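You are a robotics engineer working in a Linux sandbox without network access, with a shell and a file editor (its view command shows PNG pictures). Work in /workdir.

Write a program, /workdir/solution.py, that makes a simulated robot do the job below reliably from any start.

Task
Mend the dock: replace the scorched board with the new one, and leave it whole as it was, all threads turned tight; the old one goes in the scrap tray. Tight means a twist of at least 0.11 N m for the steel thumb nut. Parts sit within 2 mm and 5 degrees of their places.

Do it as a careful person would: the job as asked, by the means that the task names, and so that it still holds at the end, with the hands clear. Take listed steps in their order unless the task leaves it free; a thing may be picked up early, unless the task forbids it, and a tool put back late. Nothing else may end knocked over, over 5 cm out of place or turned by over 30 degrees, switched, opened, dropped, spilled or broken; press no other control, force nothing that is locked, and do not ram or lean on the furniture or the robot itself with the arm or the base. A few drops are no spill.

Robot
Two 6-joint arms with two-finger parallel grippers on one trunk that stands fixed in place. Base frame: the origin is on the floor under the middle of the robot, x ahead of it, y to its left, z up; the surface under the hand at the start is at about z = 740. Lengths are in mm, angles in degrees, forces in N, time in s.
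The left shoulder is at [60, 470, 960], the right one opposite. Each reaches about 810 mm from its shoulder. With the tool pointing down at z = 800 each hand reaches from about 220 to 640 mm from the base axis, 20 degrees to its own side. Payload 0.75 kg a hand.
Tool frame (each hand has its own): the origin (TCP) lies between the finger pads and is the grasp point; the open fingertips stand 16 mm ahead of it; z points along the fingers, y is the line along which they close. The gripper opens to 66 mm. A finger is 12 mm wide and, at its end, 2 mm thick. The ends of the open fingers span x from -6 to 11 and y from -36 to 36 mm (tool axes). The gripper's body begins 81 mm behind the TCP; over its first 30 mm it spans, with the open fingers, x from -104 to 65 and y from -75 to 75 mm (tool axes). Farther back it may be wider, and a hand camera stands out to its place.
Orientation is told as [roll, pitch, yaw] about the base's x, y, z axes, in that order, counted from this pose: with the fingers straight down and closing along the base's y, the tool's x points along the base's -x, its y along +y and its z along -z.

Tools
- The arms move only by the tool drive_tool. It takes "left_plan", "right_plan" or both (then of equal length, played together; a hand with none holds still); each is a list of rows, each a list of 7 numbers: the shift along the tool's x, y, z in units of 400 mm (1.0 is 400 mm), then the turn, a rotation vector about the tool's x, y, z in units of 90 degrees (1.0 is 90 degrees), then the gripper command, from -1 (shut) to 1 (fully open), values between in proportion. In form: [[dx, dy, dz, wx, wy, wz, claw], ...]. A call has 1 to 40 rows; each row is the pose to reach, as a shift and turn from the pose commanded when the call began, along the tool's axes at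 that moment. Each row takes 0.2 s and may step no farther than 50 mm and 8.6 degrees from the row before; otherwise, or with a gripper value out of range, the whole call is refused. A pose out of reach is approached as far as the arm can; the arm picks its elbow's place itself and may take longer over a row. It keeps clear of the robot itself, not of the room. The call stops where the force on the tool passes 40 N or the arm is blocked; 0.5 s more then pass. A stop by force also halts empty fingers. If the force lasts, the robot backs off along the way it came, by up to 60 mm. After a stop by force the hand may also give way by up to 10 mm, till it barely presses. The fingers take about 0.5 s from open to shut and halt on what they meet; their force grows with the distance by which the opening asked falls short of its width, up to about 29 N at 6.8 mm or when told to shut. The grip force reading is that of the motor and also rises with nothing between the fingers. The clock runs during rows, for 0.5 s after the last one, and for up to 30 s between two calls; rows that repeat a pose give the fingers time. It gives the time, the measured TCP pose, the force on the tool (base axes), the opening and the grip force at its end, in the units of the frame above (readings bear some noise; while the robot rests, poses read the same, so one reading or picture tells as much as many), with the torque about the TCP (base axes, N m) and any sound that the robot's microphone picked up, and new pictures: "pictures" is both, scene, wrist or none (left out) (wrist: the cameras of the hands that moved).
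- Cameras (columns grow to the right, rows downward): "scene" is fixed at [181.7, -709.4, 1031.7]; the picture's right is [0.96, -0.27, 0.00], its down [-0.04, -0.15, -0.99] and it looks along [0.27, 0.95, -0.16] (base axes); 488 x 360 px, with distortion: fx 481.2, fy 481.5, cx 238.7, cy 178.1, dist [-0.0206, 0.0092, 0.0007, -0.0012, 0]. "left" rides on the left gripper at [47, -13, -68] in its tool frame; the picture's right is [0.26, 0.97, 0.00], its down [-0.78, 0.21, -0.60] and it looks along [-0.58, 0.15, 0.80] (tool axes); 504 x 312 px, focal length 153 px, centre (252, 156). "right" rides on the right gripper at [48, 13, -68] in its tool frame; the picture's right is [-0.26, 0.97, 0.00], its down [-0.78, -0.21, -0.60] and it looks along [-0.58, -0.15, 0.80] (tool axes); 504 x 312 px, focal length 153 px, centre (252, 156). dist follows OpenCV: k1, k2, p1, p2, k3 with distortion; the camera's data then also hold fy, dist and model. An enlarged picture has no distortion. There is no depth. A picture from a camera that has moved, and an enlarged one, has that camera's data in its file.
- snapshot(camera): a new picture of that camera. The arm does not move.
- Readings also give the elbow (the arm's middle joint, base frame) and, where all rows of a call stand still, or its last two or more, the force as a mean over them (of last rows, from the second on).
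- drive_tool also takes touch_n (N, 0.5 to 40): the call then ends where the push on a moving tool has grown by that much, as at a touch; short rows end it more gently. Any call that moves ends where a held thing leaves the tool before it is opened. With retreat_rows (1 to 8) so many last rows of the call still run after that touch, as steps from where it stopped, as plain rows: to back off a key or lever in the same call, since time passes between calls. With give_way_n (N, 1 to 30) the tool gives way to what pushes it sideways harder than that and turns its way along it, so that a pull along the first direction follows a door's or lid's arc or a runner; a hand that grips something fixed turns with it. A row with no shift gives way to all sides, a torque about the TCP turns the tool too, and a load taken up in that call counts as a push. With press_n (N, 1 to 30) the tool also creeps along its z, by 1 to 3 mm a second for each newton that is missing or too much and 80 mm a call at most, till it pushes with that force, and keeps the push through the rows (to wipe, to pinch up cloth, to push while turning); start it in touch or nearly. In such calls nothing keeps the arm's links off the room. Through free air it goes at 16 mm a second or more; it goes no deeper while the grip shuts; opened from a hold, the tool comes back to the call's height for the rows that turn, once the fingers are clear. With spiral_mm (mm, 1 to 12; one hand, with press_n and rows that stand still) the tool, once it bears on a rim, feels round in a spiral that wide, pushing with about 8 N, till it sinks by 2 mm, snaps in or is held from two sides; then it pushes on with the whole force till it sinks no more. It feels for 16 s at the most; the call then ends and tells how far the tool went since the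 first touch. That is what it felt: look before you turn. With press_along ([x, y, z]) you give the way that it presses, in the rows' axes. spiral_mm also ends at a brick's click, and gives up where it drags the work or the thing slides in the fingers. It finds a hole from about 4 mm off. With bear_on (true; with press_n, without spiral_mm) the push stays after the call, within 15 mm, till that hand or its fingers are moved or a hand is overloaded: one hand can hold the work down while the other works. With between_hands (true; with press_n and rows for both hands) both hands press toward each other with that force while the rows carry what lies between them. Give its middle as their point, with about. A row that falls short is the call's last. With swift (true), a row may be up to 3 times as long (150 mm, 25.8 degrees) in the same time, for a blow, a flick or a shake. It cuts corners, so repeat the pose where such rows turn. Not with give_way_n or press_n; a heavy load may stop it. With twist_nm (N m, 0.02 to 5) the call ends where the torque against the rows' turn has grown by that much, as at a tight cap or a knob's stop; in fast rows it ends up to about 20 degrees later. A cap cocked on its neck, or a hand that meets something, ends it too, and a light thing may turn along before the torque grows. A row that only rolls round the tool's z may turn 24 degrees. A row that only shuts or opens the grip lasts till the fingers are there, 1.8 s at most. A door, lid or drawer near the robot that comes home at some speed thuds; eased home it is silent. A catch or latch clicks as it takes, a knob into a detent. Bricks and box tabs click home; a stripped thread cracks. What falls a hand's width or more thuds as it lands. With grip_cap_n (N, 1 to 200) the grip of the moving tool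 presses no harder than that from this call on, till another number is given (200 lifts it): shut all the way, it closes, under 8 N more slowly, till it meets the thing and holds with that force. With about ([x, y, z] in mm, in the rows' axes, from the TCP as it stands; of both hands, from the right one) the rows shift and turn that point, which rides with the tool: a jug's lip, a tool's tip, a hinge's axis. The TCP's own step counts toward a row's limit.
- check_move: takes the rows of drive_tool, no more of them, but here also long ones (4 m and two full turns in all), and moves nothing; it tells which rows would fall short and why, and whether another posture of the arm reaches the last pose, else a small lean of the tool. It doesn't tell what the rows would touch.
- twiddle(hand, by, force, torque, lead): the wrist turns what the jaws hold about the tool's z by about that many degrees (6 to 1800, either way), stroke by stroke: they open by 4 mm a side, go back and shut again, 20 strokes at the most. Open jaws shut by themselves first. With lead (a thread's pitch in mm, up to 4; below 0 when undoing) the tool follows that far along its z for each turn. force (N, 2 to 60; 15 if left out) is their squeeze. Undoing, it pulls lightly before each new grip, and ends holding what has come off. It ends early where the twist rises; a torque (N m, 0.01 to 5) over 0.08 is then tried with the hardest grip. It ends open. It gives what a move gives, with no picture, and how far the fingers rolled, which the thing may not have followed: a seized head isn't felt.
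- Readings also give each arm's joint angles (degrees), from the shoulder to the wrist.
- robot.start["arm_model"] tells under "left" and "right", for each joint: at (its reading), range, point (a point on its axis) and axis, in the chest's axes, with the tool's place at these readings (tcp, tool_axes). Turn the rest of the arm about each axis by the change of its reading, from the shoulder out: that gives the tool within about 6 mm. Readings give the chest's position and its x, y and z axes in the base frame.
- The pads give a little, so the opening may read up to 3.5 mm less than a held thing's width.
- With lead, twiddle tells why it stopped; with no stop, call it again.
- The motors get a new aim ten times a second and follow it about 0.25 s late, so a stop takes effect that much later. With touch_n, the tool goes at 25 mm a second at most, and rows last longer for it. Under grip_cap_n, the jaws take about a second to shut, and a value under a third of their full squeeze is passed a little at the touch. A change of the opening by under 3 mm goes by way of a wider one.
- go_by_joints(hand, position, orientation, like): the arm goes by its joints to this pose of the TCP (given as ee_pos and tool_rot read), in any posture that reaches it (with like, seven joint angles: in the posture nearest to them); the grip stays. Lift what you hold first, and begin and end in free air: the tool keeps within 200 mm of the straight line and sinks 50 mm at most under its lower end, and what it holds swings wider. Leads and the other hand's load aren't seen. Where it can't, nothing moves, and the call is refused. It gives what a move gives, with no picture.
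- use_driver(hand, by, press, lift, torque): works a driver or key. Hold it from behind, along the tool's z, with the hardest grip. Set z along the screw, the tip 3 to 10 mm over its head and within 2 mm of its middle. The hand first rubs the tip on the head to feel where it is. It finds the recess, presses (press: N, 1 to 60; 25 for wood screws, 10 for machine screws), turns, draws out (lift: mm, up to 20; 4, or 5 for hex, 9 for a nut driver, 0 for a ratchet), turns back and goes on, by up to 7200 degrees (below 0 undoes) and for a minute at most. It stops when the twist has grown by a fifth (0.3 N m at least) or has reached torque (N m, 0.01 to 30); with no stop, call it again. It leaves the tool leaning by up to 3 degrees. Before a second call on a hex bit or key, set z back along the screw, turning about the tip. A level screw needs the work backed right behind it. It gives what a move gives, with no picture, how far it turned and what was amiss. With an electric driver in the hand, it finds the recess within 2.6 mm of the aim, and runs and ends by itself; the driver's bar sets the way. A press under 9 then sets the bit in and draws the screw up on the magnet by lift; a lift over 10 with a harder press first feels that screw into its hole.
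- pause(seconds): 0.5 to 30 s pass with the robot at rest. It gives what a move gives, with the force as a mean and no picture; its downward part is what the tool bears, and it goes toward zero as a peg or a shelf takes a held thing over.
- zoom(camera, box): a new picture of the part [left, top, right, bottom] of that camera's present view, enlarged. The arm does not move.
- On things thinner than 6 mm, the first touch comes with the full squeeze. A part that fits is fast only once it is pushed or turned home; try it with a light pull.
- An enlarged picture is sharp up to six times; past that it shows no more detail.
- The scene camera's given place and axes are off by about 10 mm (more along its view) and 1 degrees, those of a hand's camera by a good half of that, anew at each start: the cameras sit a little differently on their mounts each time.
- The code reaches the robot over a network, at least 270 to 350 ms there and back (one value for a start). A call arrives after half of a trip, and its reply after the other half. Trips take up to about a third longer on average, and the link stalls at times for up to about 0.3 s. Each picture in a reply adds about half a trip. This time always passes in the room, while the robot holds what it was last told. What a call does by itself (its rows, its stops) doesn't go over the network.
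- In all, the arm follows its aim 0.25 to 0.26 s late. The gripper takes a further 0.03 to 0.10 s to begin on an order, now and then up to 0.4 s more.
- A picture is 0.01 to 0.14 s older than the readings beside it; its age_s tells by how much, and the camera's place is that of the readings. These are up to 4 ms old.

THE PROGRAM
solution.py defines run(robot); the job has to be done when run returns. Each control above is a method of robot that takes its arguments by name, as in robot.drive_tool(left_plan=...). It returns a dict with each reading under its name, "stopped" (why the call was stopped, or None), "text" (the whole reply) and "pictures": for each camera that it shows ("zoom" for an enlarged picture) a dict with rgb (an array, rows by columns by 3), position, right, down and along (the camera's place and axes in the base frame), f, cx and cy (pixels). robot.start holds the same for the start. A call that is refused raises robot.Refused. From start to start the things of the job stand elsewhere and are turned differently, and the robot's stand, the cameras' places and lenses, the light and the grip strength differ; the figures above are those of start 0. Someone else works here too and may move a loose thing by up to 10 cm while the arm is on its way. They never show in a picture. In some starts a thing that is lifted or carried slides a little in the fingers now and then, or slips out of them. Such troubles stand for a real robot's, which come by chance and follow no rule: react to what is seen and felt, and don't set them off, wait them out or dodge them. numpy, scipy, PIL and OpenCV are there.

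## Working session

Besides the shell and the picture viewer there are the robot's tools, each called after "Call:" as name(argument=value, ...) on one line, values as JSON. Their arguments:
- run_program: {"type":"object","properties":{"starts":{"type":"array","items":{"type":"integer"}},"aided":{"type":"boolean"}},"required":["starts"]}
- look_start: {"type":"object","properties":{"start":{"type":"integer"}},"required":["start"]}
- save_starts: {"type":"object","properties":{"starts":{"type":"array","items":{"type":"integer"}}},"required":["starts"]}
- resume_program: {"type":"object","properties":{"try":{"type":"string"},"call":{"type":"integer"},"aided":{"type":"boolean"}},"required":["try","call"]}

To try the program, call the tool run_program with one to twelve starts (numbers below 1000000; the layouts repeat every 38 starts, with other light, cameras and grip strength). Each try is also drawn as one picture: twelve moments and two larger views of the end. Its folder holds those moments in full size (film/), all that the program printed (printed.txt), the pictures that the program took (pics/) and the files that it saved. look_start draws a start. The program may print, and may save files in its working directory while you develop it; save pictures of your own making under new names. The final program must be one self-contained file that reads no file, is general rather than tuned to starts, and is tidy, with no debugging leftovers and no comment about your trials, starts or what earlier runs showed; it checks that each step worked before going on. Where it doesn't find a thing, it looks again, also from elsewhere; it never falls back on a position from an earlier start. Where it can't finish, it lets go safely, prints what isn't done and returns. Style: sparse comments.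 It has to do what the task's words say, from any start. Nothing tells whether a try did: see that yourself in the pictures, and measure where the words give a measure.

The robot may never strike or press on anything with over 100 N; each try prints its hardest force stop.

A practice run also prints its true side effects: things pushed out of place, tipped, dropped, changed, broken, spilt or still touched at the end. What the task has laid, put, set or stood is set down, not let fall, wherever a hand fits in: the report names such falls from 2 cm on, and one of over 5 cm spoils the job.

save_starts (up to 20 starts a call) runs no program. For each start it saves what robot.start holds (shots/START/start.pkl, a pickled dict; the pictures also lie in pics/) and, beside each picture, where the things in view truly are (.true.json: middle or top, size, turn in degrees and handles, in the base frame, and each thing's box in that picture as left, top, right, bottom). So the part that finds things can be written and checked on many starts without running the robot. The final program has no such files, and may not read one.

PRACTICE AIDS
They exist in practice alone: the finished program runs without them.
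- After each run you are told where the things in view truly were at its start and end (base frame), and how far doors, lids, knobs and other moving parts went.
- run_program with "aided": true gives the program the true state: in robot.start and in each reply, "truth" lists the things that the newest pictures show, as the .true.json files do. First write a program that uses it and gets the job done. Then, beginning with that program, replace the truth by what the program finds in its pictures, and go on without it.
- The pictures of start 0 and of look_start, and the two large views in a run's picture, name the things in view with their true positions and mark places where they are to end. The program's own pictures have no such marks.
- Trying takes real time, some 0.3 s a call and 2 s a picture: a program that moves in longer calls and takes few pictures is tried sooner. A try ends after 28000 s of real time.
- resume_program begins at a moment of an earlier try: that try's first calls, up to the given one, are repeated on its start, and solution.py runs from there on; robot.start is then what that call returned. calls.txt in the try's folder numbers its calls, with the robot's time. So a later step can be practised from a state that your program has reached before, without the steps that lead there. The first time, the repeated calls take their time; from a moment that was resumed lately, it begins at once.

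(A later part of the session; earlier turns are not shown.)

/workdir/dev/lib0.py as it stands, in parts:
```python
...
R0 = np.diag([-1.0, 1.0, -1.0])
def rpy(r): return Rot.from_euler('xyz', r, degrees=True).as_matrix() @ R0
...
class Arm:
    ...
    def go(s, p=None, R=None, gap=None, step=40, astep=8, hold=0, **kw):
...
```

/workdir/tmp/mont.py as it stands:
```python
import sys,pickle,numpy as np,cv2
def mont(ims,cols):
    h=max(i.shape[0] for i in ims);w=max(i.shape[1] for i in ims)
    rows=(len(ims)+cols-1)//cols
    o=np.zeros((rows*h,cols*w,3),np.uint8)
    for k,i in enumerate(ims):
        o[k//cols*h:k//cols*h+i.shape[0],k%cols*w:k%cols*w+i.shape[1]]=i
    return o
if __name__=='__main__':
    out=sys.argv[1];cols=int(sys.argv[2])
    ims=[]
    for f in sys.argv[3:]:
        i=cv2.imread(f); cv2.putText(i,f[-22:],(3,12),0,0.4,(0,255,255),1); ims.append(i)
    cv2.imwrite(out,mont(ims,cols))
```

View /workdir/tmp/a.png

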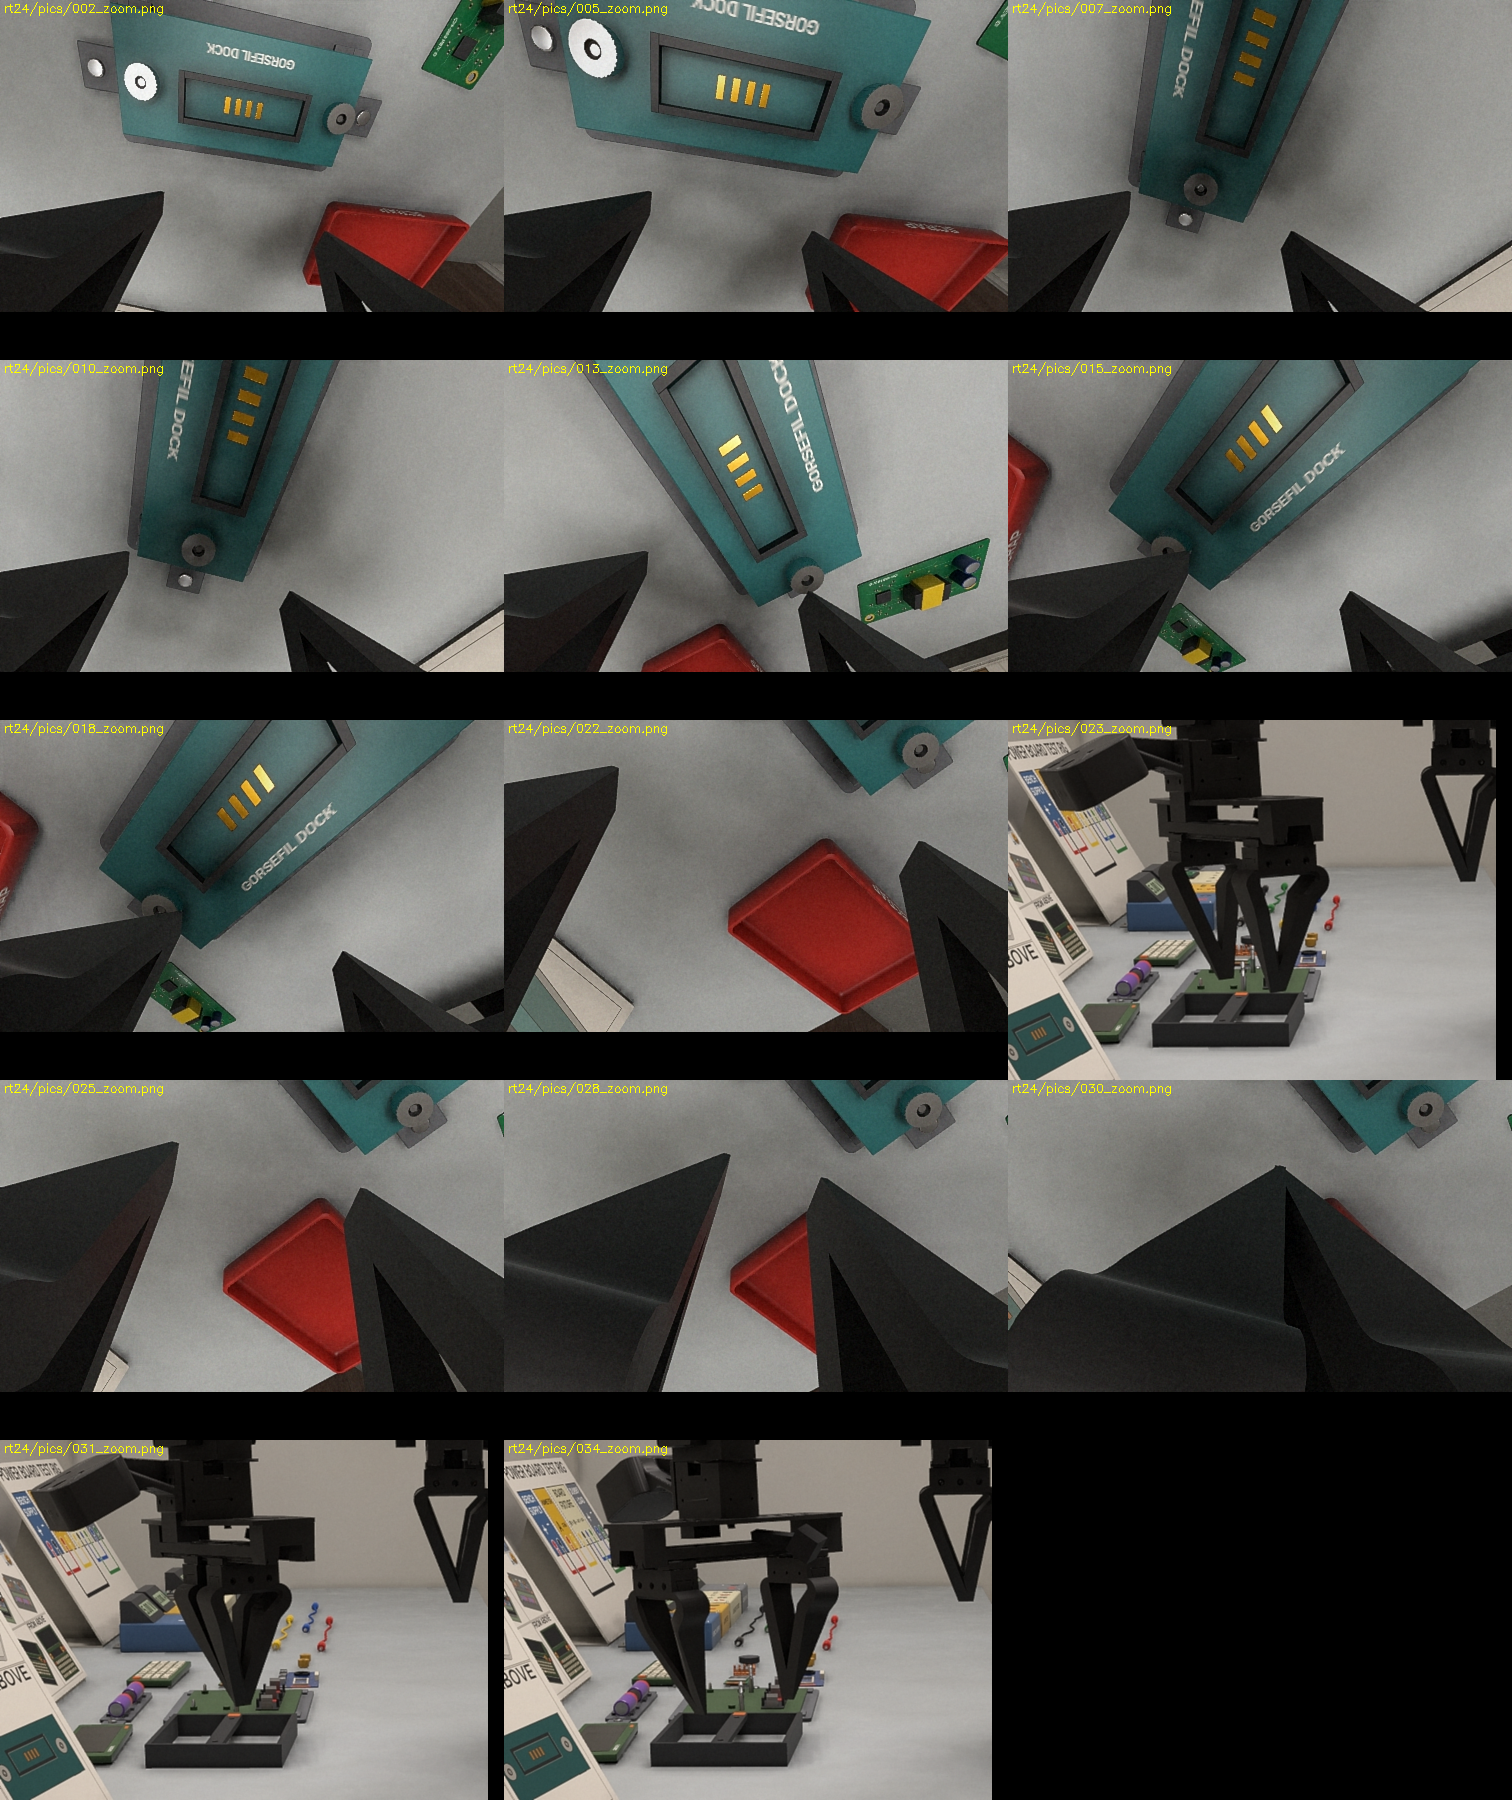

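```bash
cd /workdir; cat >> dev/lib0.py <<'E'
class Kin:
    def __init__(s, start, name):
        m = start['arm_model'][name]; k=[0,1,3,4,5,6]
        s.at = np.array(m['at'])[k]; s.pt = (np.array(m['point'])+start['chest position'])[k]; s.ax=np.array(m['axis'])[k]
        s.ax/=np.linalg.norm(s.ax,axis=1)[:,None]
        s.tcp=np.array(m['tcp'])+start['chest position']; s.R=Rot.from_matrix(np.array(m['tool_axes']).T).as_matrix()
    def fk(s,q,jac=False):
        R=np.eye(3);t=np.zeros(3);A=[];P=[]
        Rs=Rot.from_rotvec(s.ax*np.radians(q-s.at)[:,None]).as_matrix()
        for i in range(6):
            A.append(R@s.ax[i]);P.append(R@s.pt[i]+t)
            t=t+R@(s.pt[i]-Rs[i]@s.pt[i]);R=R@Rs[i]
        p=R@s.tcp+t
        if not jac: return p,R@s.R
        A=np.array(A);P=np.array(P)
        return p,R@s.R,np.vstack([np.cross(A,p-P).T*np.pi/180,A.T])
    def ik(s,p,R,q):
        q=np.array(q,float)
        for i in range(30):
            a,B,J=s.fk(q,True)
            e=np.r_[p-a,Rot.from_matrix(R@B.T).as_rotvec(degrees=True)]
            if np.abs(e).max()<1e-4:break
            q+=np.clip(np.linalg.solve(J,e),-10,10)
        return q
E
cat dev/lib0.py > solution.py; cat >> solution.py <<'E'
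import time
def run(robot):
    a=Arm(robot,'left'); K=Kin(robot.start,'left')
    a.cR=R0.copy()
    L=[]
    a.show=lambda t:None
    def qm(): return K.ik(a.p,a.R,np.delete(a.last['left_joint angles'],2))
    def log(tag):
        qc=K.ik(a.cp,a.cR,qm())
        L.append((tag,a.last['time'],qc,qm(),a.cp,a.p,a.last['left_contact_force'],a.last['left_wrist_torque'],a.last['left_joint angles']))
    t0=time.time()
    a.go([430,100,850]); log('go')
    for k in range(8): a.go(); log('still')
    for k in range(6): a.last=robot.pause(seconds=1); log('pause')
    a.last=robot.pause(seconds=10); log('pause10')
    for k in range(4): a.go(hold=4); log('still5')
    q0=K.ik(a.cp,a.cR,qm())
    for j in range(6):
        q=q0.copy()
        for sg,n in ((1,10),(-1,20),(1,10)):
            for k in range(n):
                q[j]+=sg*[0.1,0.15,0.15,0.2,0.15,0.2][j]
                a.go(*K.fk(q)); log('j%d'%j)
    print(robot.check_move(left_plan=[[0,0,0,0,0,0,1]]))
    print(robot.check_move(left_plan=[[-1,0,0,0,0,0,1]]))
    pickle.dump(L,open('L.pkl','wb'))
    print(time.time()-t0)
E
```

```text
(no output)
```

Call:
run_program(starts=[0,38])

```text
start 0: the program ran to its end; ended at 297 s after 262 calls; force stops 0; side effects: none; picture: runs/006_start0/film.png
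truly, at the start (base frame, mm): new board middle [465.0, -90.0, 748.0], turned -156.0 degrees; dock cover middle [380.0, 45.0, 768.0], turned -90.0 degrees; steel thumb nut middle [380.0, 100.0, 784.0], turned -90.0 degrees; steel thumb nut middle [380.0, -5.0, 784.0], turned -90.0 degrees; scrap tray top [405.0, 204.0, 744.0], turned 13.0 degrees; scrap tray middle [405.0, 204.0, 750.0], turned 13.0 degrees; dock base middle [380.0, 45.0, 766.0], turned -90.0 degrees; dock leaflet middle [655.0, -64.0, 873.0], turned -95.0 degrees; middle frame middle [490.0, -480.0, 751.0], turned -92.0 degrees
truly, at the end (base frame, mm): new board middle [465.0, -90.0, 748.0], turned -156.0 degrees; dock cover middle [380.0, 45.0, 768.0], turned -90.0 degrees; steel thumb nut middle [380.0, 100.0, 784.0], turned -90.0 degrees; steel thumb nut middle [380.0, -5.0, 784.0], turned -90.0 degrees; scrap tray top [405.0, 204.0, 744.0], turned 13.0 degrees; dock base middle [380.0, 45.0, 766.0], turned -90.0 degrees; scrap tray middle [405.0, 204.0, 750.0], turned 13.0 degrees; dock leaflet middle [655.0, -64.0, 873.0], turned -95.0 degrees; middle frame middle [490.0, -480.0, 751.0], turned -92.0 degrees
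{'stopped': None, 'text': 'every row is in reach', 'every row is in reach': '', 'pictures': {}}
{'stopped': None, 'text': 'left hand would fall short: row 1 (row 1: joint 2 at its end (1 is at the shoulder); short by 300.0 mm and 0.0 degrees; no clear posture reaches the last pose from here)', 'left hand would fall short': 'row 1 (row 1: joint 2 at its end (1 is at the shoulder); short by 300.0 mm and 0.0 degrees; no clear posture reaches the last pose from here)', 'pictures': {}}
178.52269339561462

start 38: the program ran to its end; ended at 303 s after 262 calls; force stops 0; side effects: none; picture: runs/006_start38/film.png
truly, at the start (base frame, mm): new board middle [465.0, -90.0, 748.0], turned -156.0 degrees; dock cover middle [380.0, 45.0, 768.0], turned -90.0 degrees; steel thumb nut middle [380.0, 100.0, 784.0], turned -90.0 degrees; steel thumb nut middle [380.0, -5.0, 784.0], turned -90.0 degrees; scrap tray top [405.0, 204.0, 744.0], turned 13.0 degrees; dock base middle [380.0, 45.0, 766.0], turned -90.0 degrees; scrap tray middle [405.0, 204.0, 750.0], turned 13.0 degrees; dock leaflet middle [655.0, -64.0, 873.0], turned -95.0 degrees
truly, at the end (base frame, mm): new board middle [465.0, -90.0, 748.0], turned -156.0 degrees; dock cover middle [380.0, 45.0, 768.0], turned -90.0 degrees; steel thumb nut middle [380.0, 100.0, 784.0], turned -90.0 degrees; steel thumb nut middle [380.0, -5.0, 784.0], turned -90.0 degrees; scrap tray top [405.0, 204.0, 744.0], turned 13.0 degrees; dock base middle [380.0, 45.0, 766.0], turned -90.0 degrees; scrap tray middle [405.0, 204.0, 750.0], turned 13.0 degrees; dock leaflet middle [655.0, -64.0, 873.0], turned -95.0 degrees
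{'stopped': None, 'text': 'every row is in reach', 'every row is in reach': '', 'pictures': {}}
{'stopped': None, 'text': 'left hand would fall short: row 1 (row 1: joint 2 at its end (1 is at the shoulder); short by 300.0 mm and 0.0 degrees; no clear posture reaches the last pose from here)', 'left hand would fall short': 'row 1 (row 1: joint 2 at its end (1 is at the shoulder); short by 300.0 mm and 0.0 degrees; no clear posture reaches the last pose from here)', 'pictures': {}}
182.90349793434143
```

```bash
cd /workdir; python3 -c "import matplotlib" ; cat > tmp/plot.py <<'E'
import numpy as np,cv2
COL=[(200,0,0),(0,0,220),(0,150,0),(0,140,200),(160,0,160),(0,0,0)]
def plot(series,title='',w=500,h=300):
    im=np.full((h,w,3),255,np.uint8)
    X=np.concatenate([np.asarray(s[0],float) for s in series]);Y=np.concatenate([np.asarray(s[1],float) for s in series])
    x0,x1,y0,y1=X.min(),X.max()+1e-9,Y.min(),Y.max()+1e-9
    f=lambda x,y:(int(45+(x-x0)/(x1-x0)*(w-55)),int(h-20-(y-y0)/(y1-y0)*(h-40)))
    for y in np.linspace(y0,y1,6):
        cv2.line(im,f(x0,y),f(x1,y),(225,225,225),1);cv2.putText(im,'%.2f'%y,(0,f(x0,y)[1]),0,0.35,(0,0,0))
    for x in np.linspace(x0,x1,6): cv2.putText(im,'%.1f'%x,(f(x,y0)[0]-20,h-5),0,0.35,(0,0,0))
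    for k,(x,y) in enumerate(series):
        P=[f(a,b) for a,b in zip(x,y)]
        cv2.polylines(im,[np.array(P)],False,COL[k%6],1,cv2.LINE_AA)
        for p in P: cv2.circle(im,p,2,COL[k%6],-1)
    cv2.putText(im,title,(60,12),0,0.45,(0,0,0))
    return im
E
python3 - <<'E'
import pickle,numpy as np,sys,cv2
sys.path.insert(0,'tmp')
from plot import *;from mont import mont
np.set_printoptions(precision=2,suppress=True,linewidth=200)
ims=[]
for s in (0,38):
    L=pickle.load(open(f'runs/006_start{s}/L.pkl','rb'))
    for l in L[:20]: print(l[0],l[1],l[3]-l[2],l[5],l[6],l[7])
    for j in range(6):
        M=[l for l in L if l[0]=='j%d'%j]
        q0=M[-1][2][j]
        ims.append(plot([(range(len(M)),[l[2][j]-q0 for l in M]),(range(len(M)),[l[3][j]-q0 for l in M])],f'{s} j{j}'))
cv2.imwrite('tmp/a.png',mont(ims,3))
E
```

```text
go 1.9 [ 0.17  0.06  0.02 -0.31  1.05 -0.24] [426.9 102.4 849.4] [-4.8, 4.2, 0.7] [-0.06, -0.05, 0.0]
still 3.0 [ 0.19  0.17 -0.14 -0.38  1.03 -0.19] [427.4 101.9 849.2] [-4.9, 4.2, 0.5] [-0.12, -0.08, -0.03]
still 4.0 [ 0.22  0.24 -0.24 -0.38  1.06 -0.16] [427.4 101.5 849. ] [-5.0, 4.7, -0.8] [-0.09, -0.08, -0.01]
still 5.1 [ 0.22  0.27 -0.29 -0.38  1.08 -0.16] [427.5 101.4 849. ] [-4.5, 3.7, 0.0] [-0.07, -0.08, 0.0]
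still 6.2 [ 0.22  0.29 -0.32 -0.38  1.09 -0.17] [427.6 101.4 849. ] [-4.5, 3.7, 0.3] [-0.05, -0.08, 0.01]
still 7.2 [ 0.22  0.32 -0.38 -0.38  1.12 -0.17] [427.7 101.3 849. ] [-3.1, 4.8, -1.0] [-0.09, -0.08, -0.01]
still 8.3 [ 0.22  0.32 -0.38 -0.38  1.12 -0.17] [427.7 101.3 849. ] [-4.0, 3.6, 1.7] [-0.05, -0.09, -0.02]
still 9.3 [ 0.22  0.35 -0.43 -0.38  1.14 -0.17] [427.8 101.2 849. ] [-3.1, 2.9, 0.4] [-0.04, -0.04, -0.02]
still 10.4 [ 0.22  0.35 -0.43 -0.38  1.14 -0.17] [427.8 101.2 849. ] [-3.2, 3.4, -0.1] [-0.03, -0.08, -0.02]
pause 12.2 [ 0.21  0.37 -0.45 -0.38  1.14 -0.17] [427.9 101.2 848.9] [-3.4, 2.9, 1.4] [-0.07, -0.07, -0.01]
pause 14.1 [ 0.18  0.35 -0.42 -0.38  1.13 -0.2 ] [428.  101.4 848.9] [-3.2, 2.8, 0.2] [-0.03, -0.06, -0.02]
pause 16.0 [ 0.18  0.37 -0.45 -0.38  1.14 -0.21] [428.1 101.4 848.9] [-2.2, 3.0, 0.2] [-0.02, -0.06, -0.02]
pause 17.8 [ 0.18  0.38 -0.45 -0.38  1.13 -0.2 ] [428.1 101.4 848.8] [-2.8, 2.1, 0.3] [-0.03, -0.02, -0.03]
pause 19.7 [ 0.18  0.38 -0.44 -0.38  1.12 -0.11] [428.1 101.4 848.7] [-1.7, 3.0, 0.7] [-0.04, -0.02, 0.0]
pause 21.5 [ 0.17  0.41 -0.46 -0.38  1.11 -0.11] [428.2 101.4 848.6] [-2.1, 2.0, 1.1] [-0.04, -0.05, -0.01]
pause10 32.4 [ 0.16  0.5  -0.52 -0.3   1.15 -0.15] [428.1 101.3 848. ] [-0.5, 0.5, 0.0] [-0.03, 0.0, -0.01]
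still5 34.2 [ 0.15  0.53 -0.54 -0.3   1.14 -0.16] [428.2 101.3 847.9] [-0.8, 1.8, 0.5] [0.0, -0.02, 0.02]
still5 36.1 [ 0.15  0.53 -0.53 -0.3   1.13 -0.16] [428.2 101.3 847.8] [-0.3, 0.6, 0.5] [-0.03, -0.02, -0.03]
still5 38.0 [ 0.18  0.59 -0.62 -0.38  1.23 -0.11] [428.2 101.3 847.7] [-1.0, 1.7, 1.5] [0.02, 0.01, -0.03]
still5 39.8 [ 0.18  0.6  -0.61 -0.38  1.22 -0.11] [428.2 101.3 847.6] [-2.0, 2.0, -0.3] [0.01, -0.01, 0.01]
go 1.9 [ 0.17 -0.22  0.21  0.    1.14  0.07] [425.6 102.2 851. ] [-4.1, 3.9, 0.7] [0.08, 0.12, 0.0]
still 3.0 [ 0.2  -0.12  0.04 -0.07  1.14  0.12] [426.1 101.7 850.9] [-4.0, 3.9, 1.1] [0.06, 0.1, 0.03]
still 4.0 [ 0.22 -0.07 -0.03 -0.07  1.16  0.14] [426.1 101.4 850.8] [-4.4, 3.5, 0.6] [0.05, 0.1, 0.03]
still 5.2 [ 0.19 -0.09  0.01  0.    1.07  0.09] [426.2 101.3 850.8] [-4.2, 3.6, 0.8] [0.03, 0.11, 0.03]
still 6.3 [ 0.21 -0.1   0.02 -0.07  0.99  0.13] [426.4 101.2 850.8] [-3.6, 3.9, 0.4] [0.08, 0.05, 0.02]
still 7.4 [ 0.21 -0.07 -0.03 -0.07  1.02  0.13] [426.5 101.1 850.8] [-3.3, 3.4, 0.8] [0.06, 0.06, 0.01]
still 8.4 [ 0.21 -0.05 -0.06 -0.07  1.03  0.13] [426.6 101.1 850.8] [-2.6, 3.3, 0.4] [0.03, 0.08, 0.02]
still 9.6 [ 0.2  -0.01 -0.14 -0.07  1.07  0.12] [426.8 101.  850.8] [-2.3, 2.7, 0.9] [0.07, 0.1, -0.01]
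still 10.6 [ 0.2   0.02 -0.2  -0.07  1.1   0.12] [426.9 100.9 850.8] [-2.9, 2.9, 0.6] [0.07, 0.1, 0.03]
pause 12.4 [ 0.19  0.04 -0.22 -0.07  1.09  0.11] [427.  100.9 850.7] [-2.3, 3.4, 0.8] [0.06, 0.11, 0.02]
pause 14.3 [ 0.19  0.09 -0.26 -0.07  1.09  0.11] [427.1 100.8 850.5] [-2.2, 1.7, 0.4] [0.01, 0.08, 0.02]
pause 16.2 [ 0.18  0.11 -0.28 -0.07  1.09  0.1 ] [427.2 100.8 850.4] [-1.9, 2.2, 1.1] [0.01, 0.05, 0.01]
pause 18.1 [ 0.2   0.08 -0.21 -0.15  0.97  0.15] [427.3 100.8 850.3] [-2.1, 2.1, 1.3] [0.02, 0.06, 0.02]
pause 20.0 [ 0.19  0.1  -0.23 -0.15  0.97  0.14] [427.4 100.8 850.2] [-1.6, 1.2, 1.5] [0.04, 0.04, 0.01]
pause 21.9 [ 0.19  0.13 -0.25 -0.15  0.97  0.13] [427.5 100.8 850.1] [-1.3, 1.3, 0.8] [0.05, 0.07, -0.01]
pause10 32.8 [ 0.15  0.22 -0.28 -0.15  0.91  0.09] [427.9 100.9 849.4] [-2.0, 0.1, 1.2] [-0.01, 0.02, -0.01]
still5 34.7 [ 0.15  0.23 -0.28 -0.15  0.9   0.09] [427.9 100.9 849.3] [-1.5, 0.7, 0.0] [0.05, 0.02, 0.01]
still5 36.5 [ 0.15  0.24 -0.27 -0.15  0.88  0.09] [427.9 100.9 849.2] [-0.4, 0.7, 1.1] [0.02, 0.02, 0.02]
still5 38.5 [ 0.12  0.3  -0.36 -0.07  0.98  0.04] [427.9 100.9 849.1] [-0.9, 1.1, 0.8] [0.02, 0.03, 0.01]
still5 40.4 [ 0.1   0.3  -0.35 -0.07  0.97  0.03] [428. 101. 849.] [-0.6, 2.1, -0.3] [0.03, 0.0, 0.01]Traceback (most recent call last):
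  File "<string>", line 1, in <module>
    import matplotlib
ModuleNotFoundError: No module named 'matplotlib'
```

View /workdir/tmp/a.png

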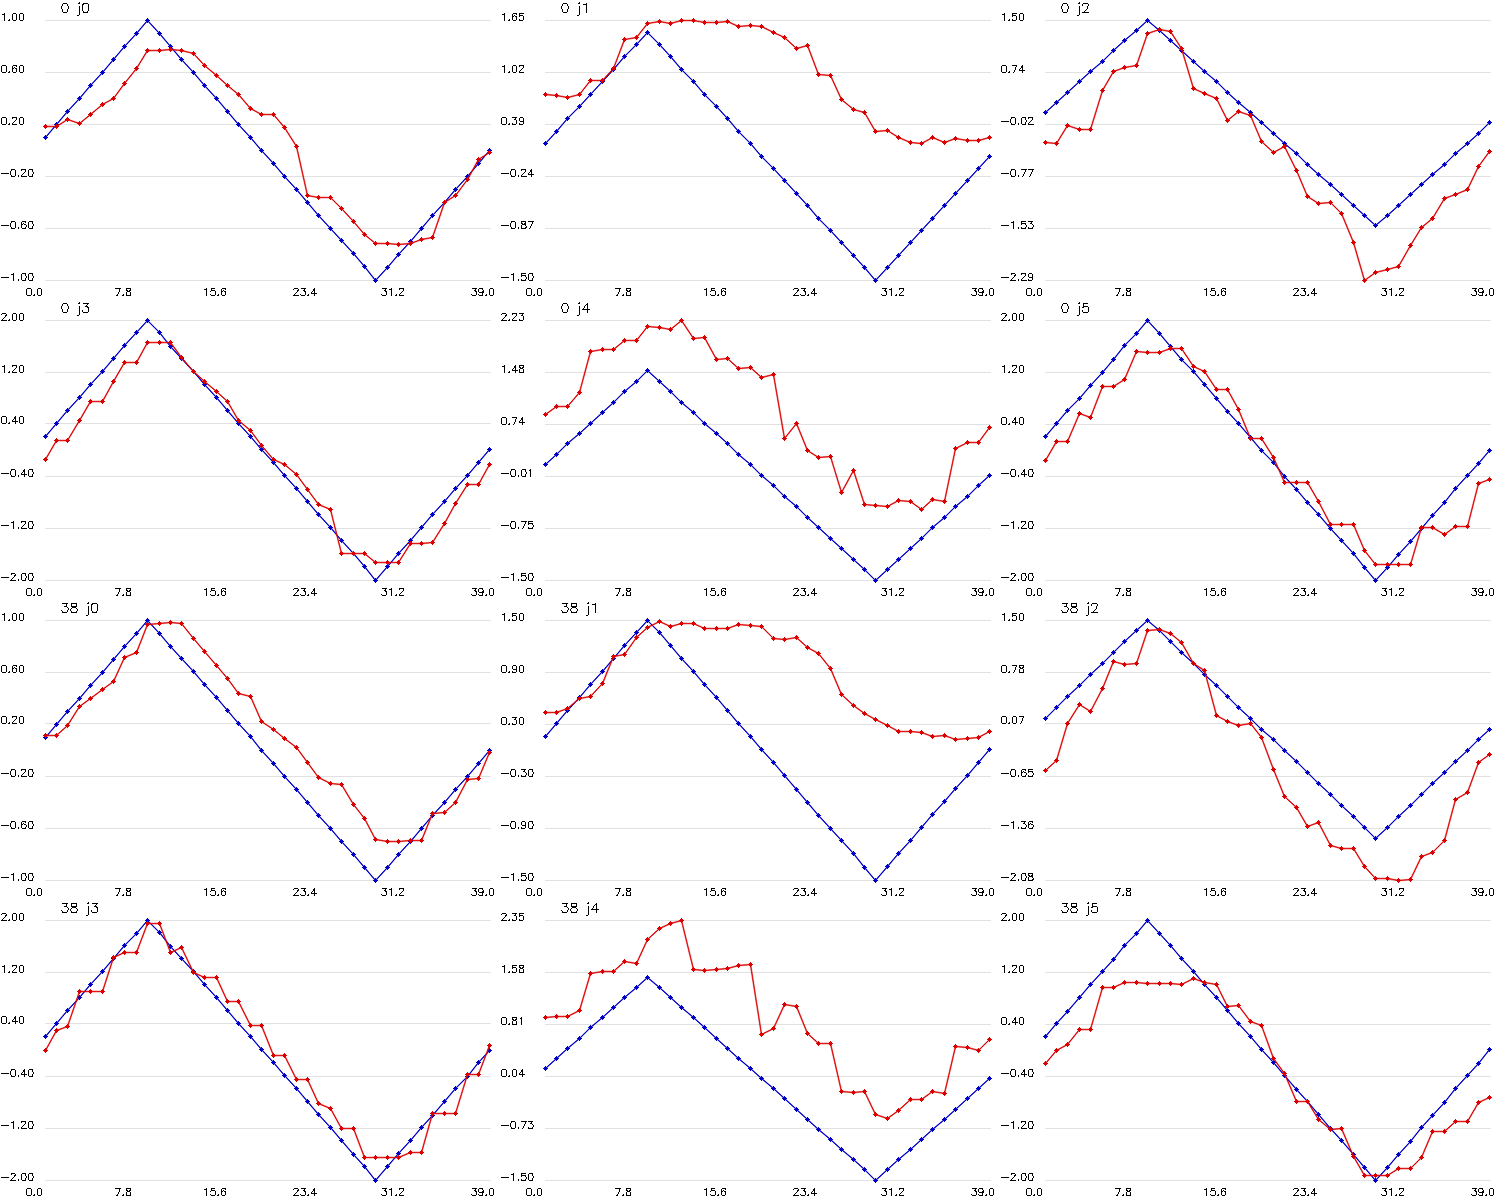

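```bash
cd /workdir; python3 - <<'E'
import pickle,numpy as np,sys,cv2
sys.path.insert(0,'tmp');sys.path.insert(0,'dev')
from plot import *;from mont import mont;from lib0 import *
np.set_printoptions(precision=2,suppress=True,linewidth=200)
K=Kin(pickle.load(open('shots/0/start.pkl','rb')),'left')
ims=[]
for s in (0,):
    L=pickle.load(open(f'runs/006_start{s}/L.pkl','rb'))
    def tau(l):
        J=K.fk(l[3],True)[2]
        return -(J[:3].T@np.array(l[6])*180/np.pi/1000+J[3:].T@np.array(l[7]))
    T=np.array([tau(l) for l in L]);Q=np.array([np.delete(l[8],2) for l in L]);C=np.array([l[2] for l in L])
    for j in range(6):
        n=range(len(L))
        ims.append(plot([(n,C[:,j]-C[0,j]),(n,Q[:,j]-C[0,j]),(n,T[:,j]*[2,1,1,3,1,5][j])],f'{s} j{j}',1500,260))
cv2.imwrite('tmp/a.png',mont(ims,1))
E
```

```text
(no output)
```

View /workdir/tmp/a.png

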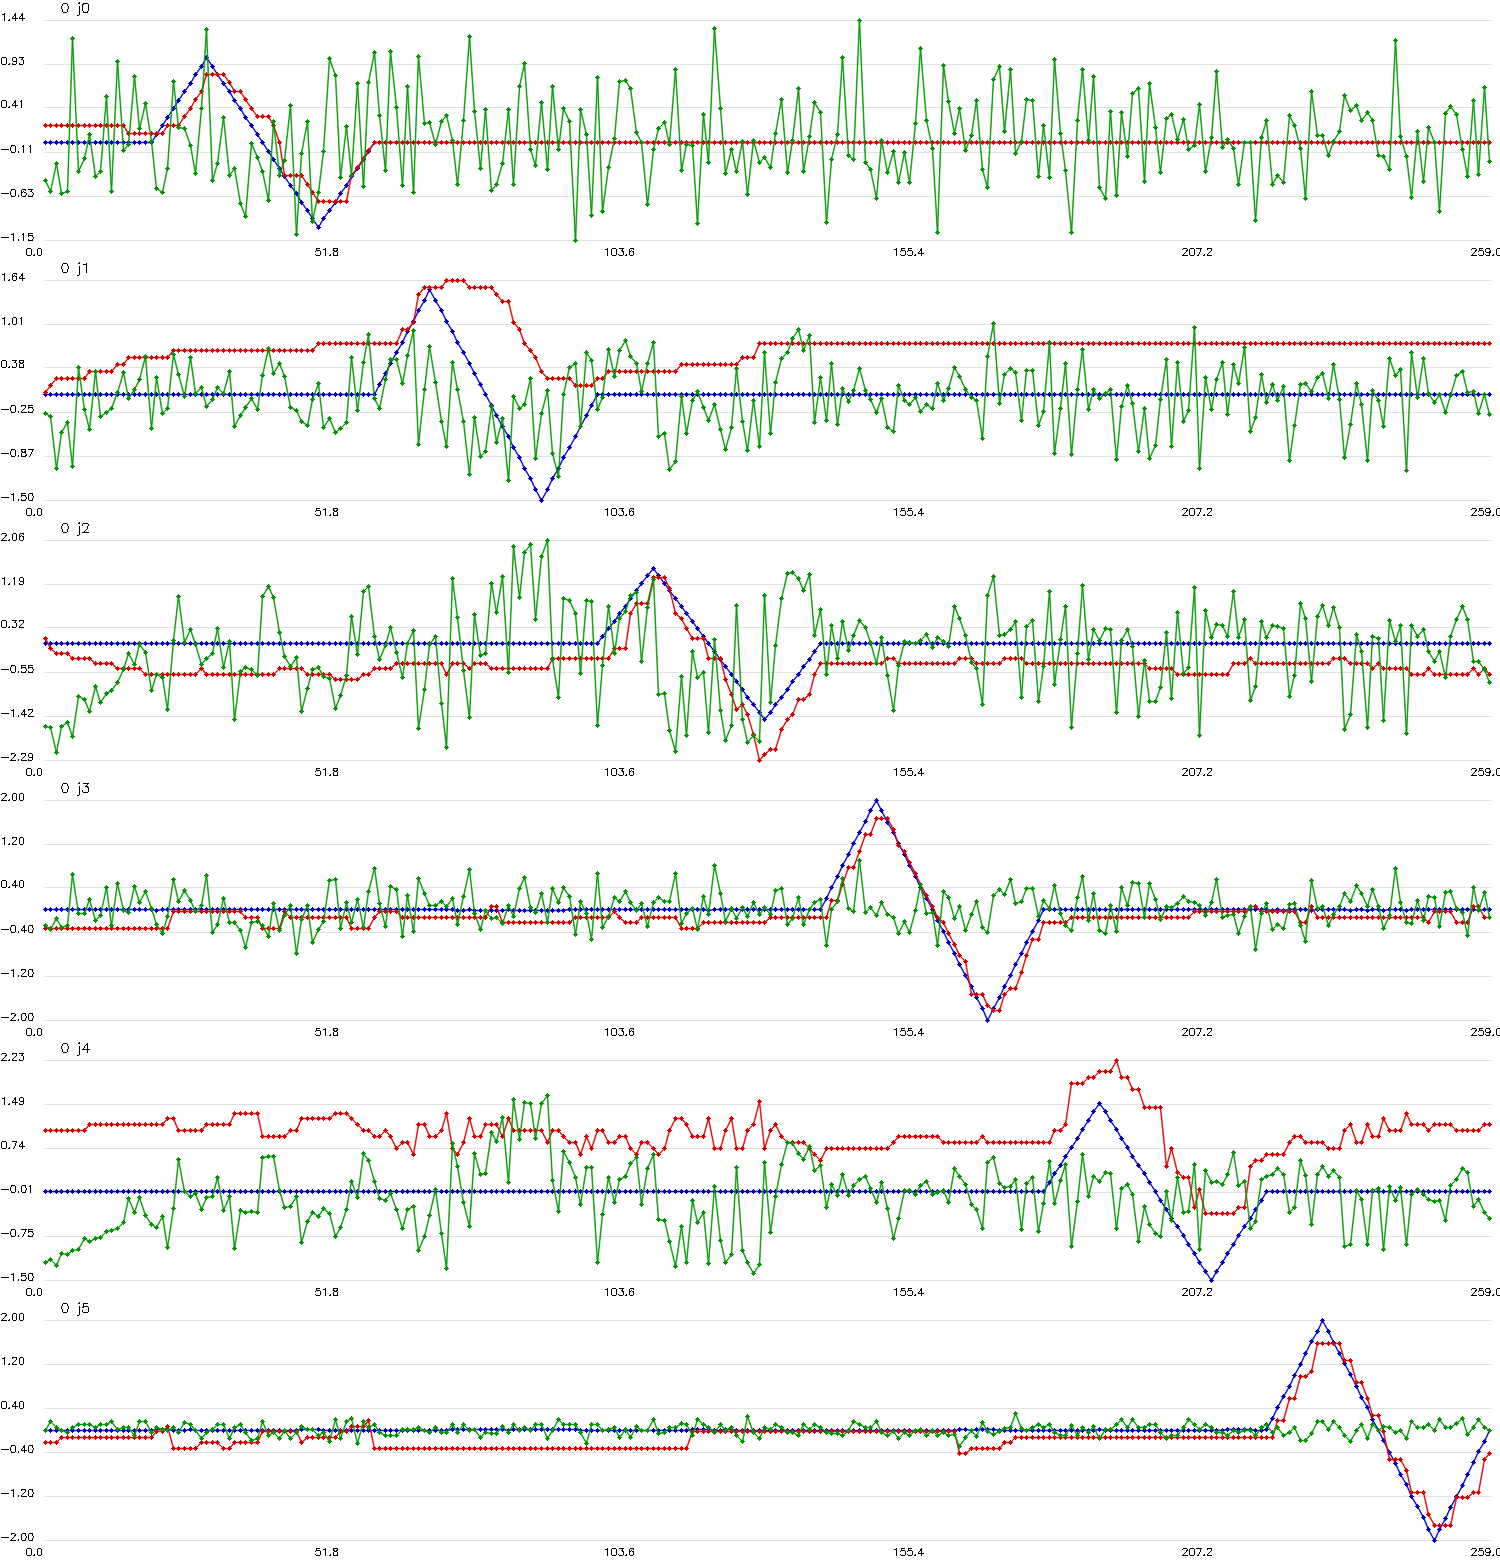

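```bash
cd /workdir; cat dev/lib0.py > solution.py; cat >> solution.py <<'E'
def proj(p,X):
    d=np.array(X)-p['position']; z=d@p['along']
    return np.array([p['cx']+p['f']*(d@p['right'])/z,p['cy']+p['f']*(d@p['down'])/z])
def run(robot):
    P=[]
    T={t['name']:t for t in robot.start['truth'] if 'centre' in t}
    D=np.array(T['dock cover']['centre'])+[0,0,8];B=np.array(T['new board']['centre']);TR=np.array(T['scrap tray']['centre'])
    A={n:Arm(robot,n) for n in('left','right')}
    for n,a in A.items():
        a.cR=R0.copy(); a.show=lambda t,a=a:[print(l) for l in a.last['text'].split('\n') if 'reach' in l or 'short' in l or 'stop' in l]
        a.sg=1 if n=='left' else -1
        p=robot.start['pictures'][n]
        a.M=[a.R.T@(p['position']-a.p),a.R.T@p['right'],a.R.T@p['down'],a.R.T@p['along']]
    for n,a in A.items(): a.go([330,a.sg*330,960])
    for n,a in A.items():
        S=np.array([60,470*a.sg,960])
        def z(u,v,k,tag):
            W,H=(504,312)
            w,h=W/k/2,H/k/2
            u=np.clip(u,w,W-w);v=np.clip(v,h,H-h)
            r=robot.zoom(camera=n,box=[float(u-w),float(v-h),float(u+w),float(v+h)]); p=r['pictures']['zoom']; p['cam']=n;p['tag']=tag; p['read']={k:v for k,v in a.last.items() if k!='pictures'}; P.append(p)
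        def at(X,k,tag):
            R=a.R; m=a.M
            cam=dict(position=a.p+R@m[0],right=R@m[1],down=R@m[2],along=R@m[3],f=152.6,cx=252,cy=156)
            z(*proj(cam,X),k,tag)
        def ok(p,R): return np.linalg.norm(p-200*R[:,2]-S)<590
        a.go([300,a.sg*60,860],R0,hold=2)
        for g in (66,40,15):
            a.go(gap=g,hold=3); z(252,165,3,'fin')
        a.go(gap=66)
        for X,tag,V in ((D,'dock',[(0,0,90,0),(20,0,60,0),(20,0,50,45),(20,0,50,-45),(0,0,50,-80),(0,50,45,0),(0,0,120,-45),(-60,60,100,-45),(-100,100,100,-45)]),(B,'board',[(15,0,45,0),(15,0,45,-70),(15,0,45,70),(0,0,90,0)]),(TR,'tray',[(0,0,90,0),(0,0,90,-60)])):
            for dx,dy,dz,yaw in V:
                R=rpy([0,0,yaw*a.sg]);p=X-R[:,0]*max(dx,0)+[min(dx,0),dy*a.sg,dz]
                if not ok(p,R): continue
                if np.linalg.norm((p-a.cp)[:2])>40 and min(p[2],a.cp[2])<825:
                    a.go([*a.cp[:2],max(830,a.cp[2])]);a.go([*p[:2],max(830,p[2])],R)
                a.go(p,R,hold=2)
                d=np.linalg.norm(X-(a.p+a.R@a.M[0]))
                at(X,float(np.clip(d/(45 if tag=='board' else 70),1.2,4)),tag)
        a.go([*a.cp[:2],max(a.cp[2],850)])
        a.go([330,a.sg*330,960],R0)
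    pickle.dump((P,T),open('z.pkl','wb'))
E
```

```text
(no output)
```

Call:
run_program(starts=[0,36,26,3,32,16], aided=true)

```text
start 0: the program ran to its end; ended at 99 s after 68 calls; force stops 0; side effects: none; picture: runs/007_start0/film.png
truly, at the start (base frame, mm): new board middle [465.0, -90.0, 748.0], turned -156.0 degrees; dock cover middle [380.0, 45.0, 768.0], turned -90.0 degrees; steel thumb nut middle [380.0, 100.0, 784.0], turned -90.0 degrees; steel thumb nut middle [380.0, -5.0, 784.0], turned -90.0 degrees; scrap tray top [405.0, 204.0, 744.0], turned 13.0 degrees; scrap tray middle [405.0, 204.0, 750.0], turned 13.0 degrees; dock base middle [380.0, 45.0, 766.0], turned -90.0 degrees; dock leaflet middle [655.0, -64.0, 873.0], turned -95.0 degrees; middle frame middle [490.0, -480.0, 751.0], turned -92.0 degrees
truly, at the end (base frame, mm): new board middle [379.0, -120.0, 748.0], turned -156.0 degrees; dock cover middle [380.0, 45.0, 768.0], turned -90.0 degrees; steel thumb nut middle [380.0, 100.0, 784.0], turned -90.0 degrees; steel thumb nut middle [380.0, -5.0, 784.0], turned -90.0 degrees; scrap tray top [405.0, 204.0, 744.0], turned 13.0 degrees; scrap tray middle [405.0, 204.0, 750.0], turned 13.0 degrees; middle frame middle [490.0, -480.0, 751.0], turned -92.0 degrees; dock base middle [380.0, 45.0, 766.0], turned -90.0 degrees; screen unit middle [620.0, -490.0, 746.0], turned -88.0 degrees; dock leaflet middle [655.0, -64.0, 873.0], turned -95.0 degrees

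start 36: the program ran to its end; ended at 100 s after 68 calls; force stops 0; side effects: none; picture: runs/007_start36/film.png
truly, at the start (base frame, mm): new board middle [316.0, -125.0, 748.0], turned -168.0 degrees; dock cover middle [330.0, 95.0, 768.0], turned -90.0 degrees; steel thumb nut middle [330.0, 150.0, 784.0], turned -90.0 degrees; steel thumb nut middle [330.0, 45.0, 784.0], turned -90.0 degrees; scrap tray top [439.0, 197.0, 744.0], turned -76.0 degrees; dock base middle [330.0, 95.0, 766.0], turned -90.0 degrees; scrap tray middle [439.0, 197.0, 750.0], turned -76.0 degrees; dock leaflet middle [657.0, 48.0, 873.0], turned -79.0 degrees
truly, at the end (base frame, mm): new board middle [316.0, -125.0, 748.0], turned -168.0 degrees; dock cover middle [330.0, 95.0, 768.0], turned -90.0 degrees; steel thumb nut middle [330.0, 150.0, 784.0], turned -90.0 degrees; steel thumb nut middle [330.0, 45.0, 784.0], turned -90.0 degrees; scrap tray top [439.0, 197.0, 744.0], turned -76.0 degrees; middle frame middle [440.0, -430.0, 751.0], turned -92.0 degrees; scrap tray middle [439.0, 197.0, 750.0], turned -76.0 degrees; dock base middle [330.0, 95.0, 766.0], turned -90.0 degrees; screen unit middle [570.0, -440.0, 746.0], turned -88.0 degrees; back shell middle [445.0, -650.0, 763.0], turned -90.0 degrees; dock leaflet middle [657.0, 48.0, 873.0], turned -79.0 degrees

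start 26: the program ran to its end; ended at 100 s after 68 calls; force stops 0; side effects: none; picture: runs/007_start26/film.png
truly, at the start (base frame, mm): new board middle [287.0, 184.0, 748.0], turned 105.0 degrees; dock cover middle [380.0, 45.0, 768.0], turned -90.0 degrees; steel thumb nut middle [380.0, 100.0, 784.0], turned -90.0 degrees; steel thumb nut middle [380.0, -5.0, 784.0], turned -90.0 degrees; scrap tray top [495.0, 158.0, 744.0], turned -84.0 degrees; dock base middle [380.0, 45.0, 766.0], turned -90.0 degrees; scrap tray middle [495.0, 158.0, 750.0], turned -84.0 degrees; dock leaflet middle [677.0, 36.0, 873.0], turned -85.0 degrees
truly, at the end (base frame, mm): new board middle [287.0, 184.0, 748.0], turned 105.0 degrees; dock cover middle [380.0, 45.0, 768.0], turned -90.0 degrees; steel thumb nut middle [380.0, 100.0, 784.0], turned -90.0 degrees; steel thumb nut middle [380.0, -5.0, 784.0], turned -90.0 degrees; scrap tray top [495.0, 158.0, 744.0], turned -84.0 degrees; middle frame middle [490.0, -480.0, 751.0], turned -92.0 degrees; scrap tray middle [495.0, 158.0, 750.0], turned -84.0 degrees; dock base middle [380.0, 45.0, 766.0], turned -90.0 degrees; screen unit middle [620.0, -490.0, 746.0], turned -88.0 degrees

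start 3: the program ran to its end; ended at 90 s after 60 calls; force stops 0; side effects: none; picture: runs/007_start3/film.png
truly, at the start (base frame, mm): new board middle [263.0, 157.0, 748.0], turned 141.0 degrees; dock cover middle [380.0, 145.0, 768.0], turned -90.0 degrees; steel thumb nut middle [380.0, 200.0, 784.0], turned -90.0 degrees; steel thumb nut middle [380.0, 95.0, 784.0], turned -90.0 degrees; scrap tray top [495.0, 259.0, 744.0], turned -103.0 degrees; dock base middle [380.0, 145.0, 766.0], turned -90.0 degrees; scrap tray middle [495.0, 259.0, 750.0], turned -103.0 degrees; dock leaflet middle [689.0, 88.0, 873.0], turned -98.0 degrees
truly, at the end (base frame, mm): new board middle [263.0, 157.0, 748.0], turned 141.0 degrees; dock cover middle [380.0, 145.0, 768.0], turned -90.0 degrees; steel thumb nut middle [380.0, 200.0, 784.0], turned -90.0 degrees; steel thumb nut middle [380.0, 95.0, 784.0], turned -90.0 degrees; scrap tray top [495.0, 259.0, 744.0], turned -103.0 degrees; middle frame middle [490.0, -380.0, 751.0], turned -92.0 degrees; scrap tray middle [495.0, 259.0, 750.0], turned -103.0 degrees; dock base middle [380.0, 145.0, 766.0], turned -90.0 degrees; screen unit middle [620.0, -390.0, 746.0], turned -88.0 degrees; back shell middle [495.0, -600.0, 763.0], turned -90.0 degrees; dock leaflet middle [689.0, 88.0, 873.0], turned -98.0 degrees

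start 32: the program ran to its end; ended at 92 s after 62 calls; force stops 0; side effects: none; picture: runs/007_start32/film.png
truly, at the start (base frame, mm): new board middle [338.0, -74.0, 748.0], turned 99.0 degrees; dock cover middle [380.0, 95.0, 768.0], turned -90.0 degrees; steel thumb nut middle [380.0, 150.0, 784.0], turned -90.0 degrees; steel thumb nut middle [380.0, 45.0, 784.0], turned -90.0 degrees; scrap tray top [328.0, 252.0, 744.0], turned -158.0 degrees; dock base middle [380.0, 95.0, 766.0], turned -90.0 degrees; scrap tray middle [328.0, 252.0, 750.0], turned -158.0 degrees; dock leaflet middle [622.0, 3.0, 873.0], turned -82.0 degrees
truly, at the end (base frame, mm): new board middle [338.0, -74.0, 748.0], turned 99.0 degrees; dock cover middle [380.0, 95.0, 768.0], turned -90.0 degrees; steel thumb nut middle [380.0, 45.0, 784.0], turned -90.0 degrees; scrap tray top [328.0, 252.0, 744.0], turned -158.0 degrees; scrap tray middle [328.0, 252.0, 750.0], turned -158.0 degrees; middle frame middle [490.0, -430.0, 751.0], turned -92.0 degrees; dock base middle [380.0, 95.0, 766.0], turned -90.0 degrees; screen unit middle [620.0, -440.0, 746.0], turned -88.0 degrees; back shell middle [495.0, -650.0, 763.0], turned -90.0 degrees

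start 16: the program ran to its end; ended at 96 s after 62 calls; force stops 0; side effects: none; picture: runs/007_start16/film.png
truly, at the start (base frame, mm): new board middle [287.0, 233.0, 748.0], turned -87.0 degrees; dock cover middle [380.0, 95.0, 768.0], turned -90.0 degrees; steel thumb nut middle [380.0, 150.0, 784.0], turned -90.0 degrees; steel thumb nut middle [380.0, 45.0, 784.0], turned -90.0 degrees; scrap tray top [501.0, 213.0, 744.0], turned -101.0 degrees; dock base middle [380.0, 95.0, 766.0], turned -90.0 degrees; scrap tray middle [501.0, 213.0, 750.0], turned -101.0 degrees; dock leaflet middle [697.0, 39.0, 873.0], turned -97.0 degrees
truly, at the end (base frame, mm): new board middle [287.0, 233.0, 748.0], turned -87.0 degrees; dock cover middle [380.0, 95.0, 768.0], turned -90.0 degrees; steel thumb nut middle [380.0, 150.0, 784.0], turned -90.0 degrees; steel thumb nut middle [380.0, 45.0, 784.0], turned -90.0 degrees; scrap tray top [501.0, 213.0, 744.0], turned -101.0 degrees; middle frame middle [490.0, -430.0, 751.0], turned -92.0 degrees; scrap tray middle [501.0, 213.0, 750.0], turned -101.0 degrees; dock base middle [380.0, 95.0, 766.0], turned -90.0 degrees; screen unit middle [620.0, -440.0, 746.0], turned -88.0 degrees; back shell middle [495.0, -650.0, 763.0], turned -90.0 degrees
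```

```bash
cd /workdir; python3 - <<'E'
import pickle,numpy as np,sys,cv2
sys.path.insert(0,'tmp')
from mont import mont
P,T=pickle.load(open('runs/007_start26/z.pkl','rb'))
print([(i,p['cam'][0],p['tag']) for i,p in enumerate(P)])
b=[i for i,p in enumerate(P) if p['tag']=='board']; f=[i for i,p in enumerate(P) if p['tag']=='fin']
ims=[cv2.resize(P[i]['rgb'][:,:,::-1],None,fx=2,fy=2,interpolation=cv2.INTER_CUBIC) for i in (f[0],f[4],4,b[0],b[1],b[2])]
cv2.imwrite('tmp/a.png',mont(ims,2))
E
```

```text
[(0, 'l', 'fin'), (1, 'l', 'fin'), (2, 'l', 'fin'), (3, 'l', 'dock'), (4, 'l', 'dock'), (5, 'l', 'dock'), (6, 'l', 'dock'), (7, 'l', 'dock'), (8, 'l', 'dock'), (9, 'l', 'dock'), (10, 'l', 'dock'), (11, 'l', 'dock'), (12, 'l', 'board'), (13, 'l', 'board'), (14, 'l', 'board'), (15, 'l', 'board'), (16, 'l', 'tray'), (17, 'l', 'tray'), (18, 'r', 'fin'), (19, 'r', 'fin'), (20, 'r', 'fin'), (21, 'r', 'dock'), (22, 'r', 'dock'), (23, 'r', 'dock')]
```

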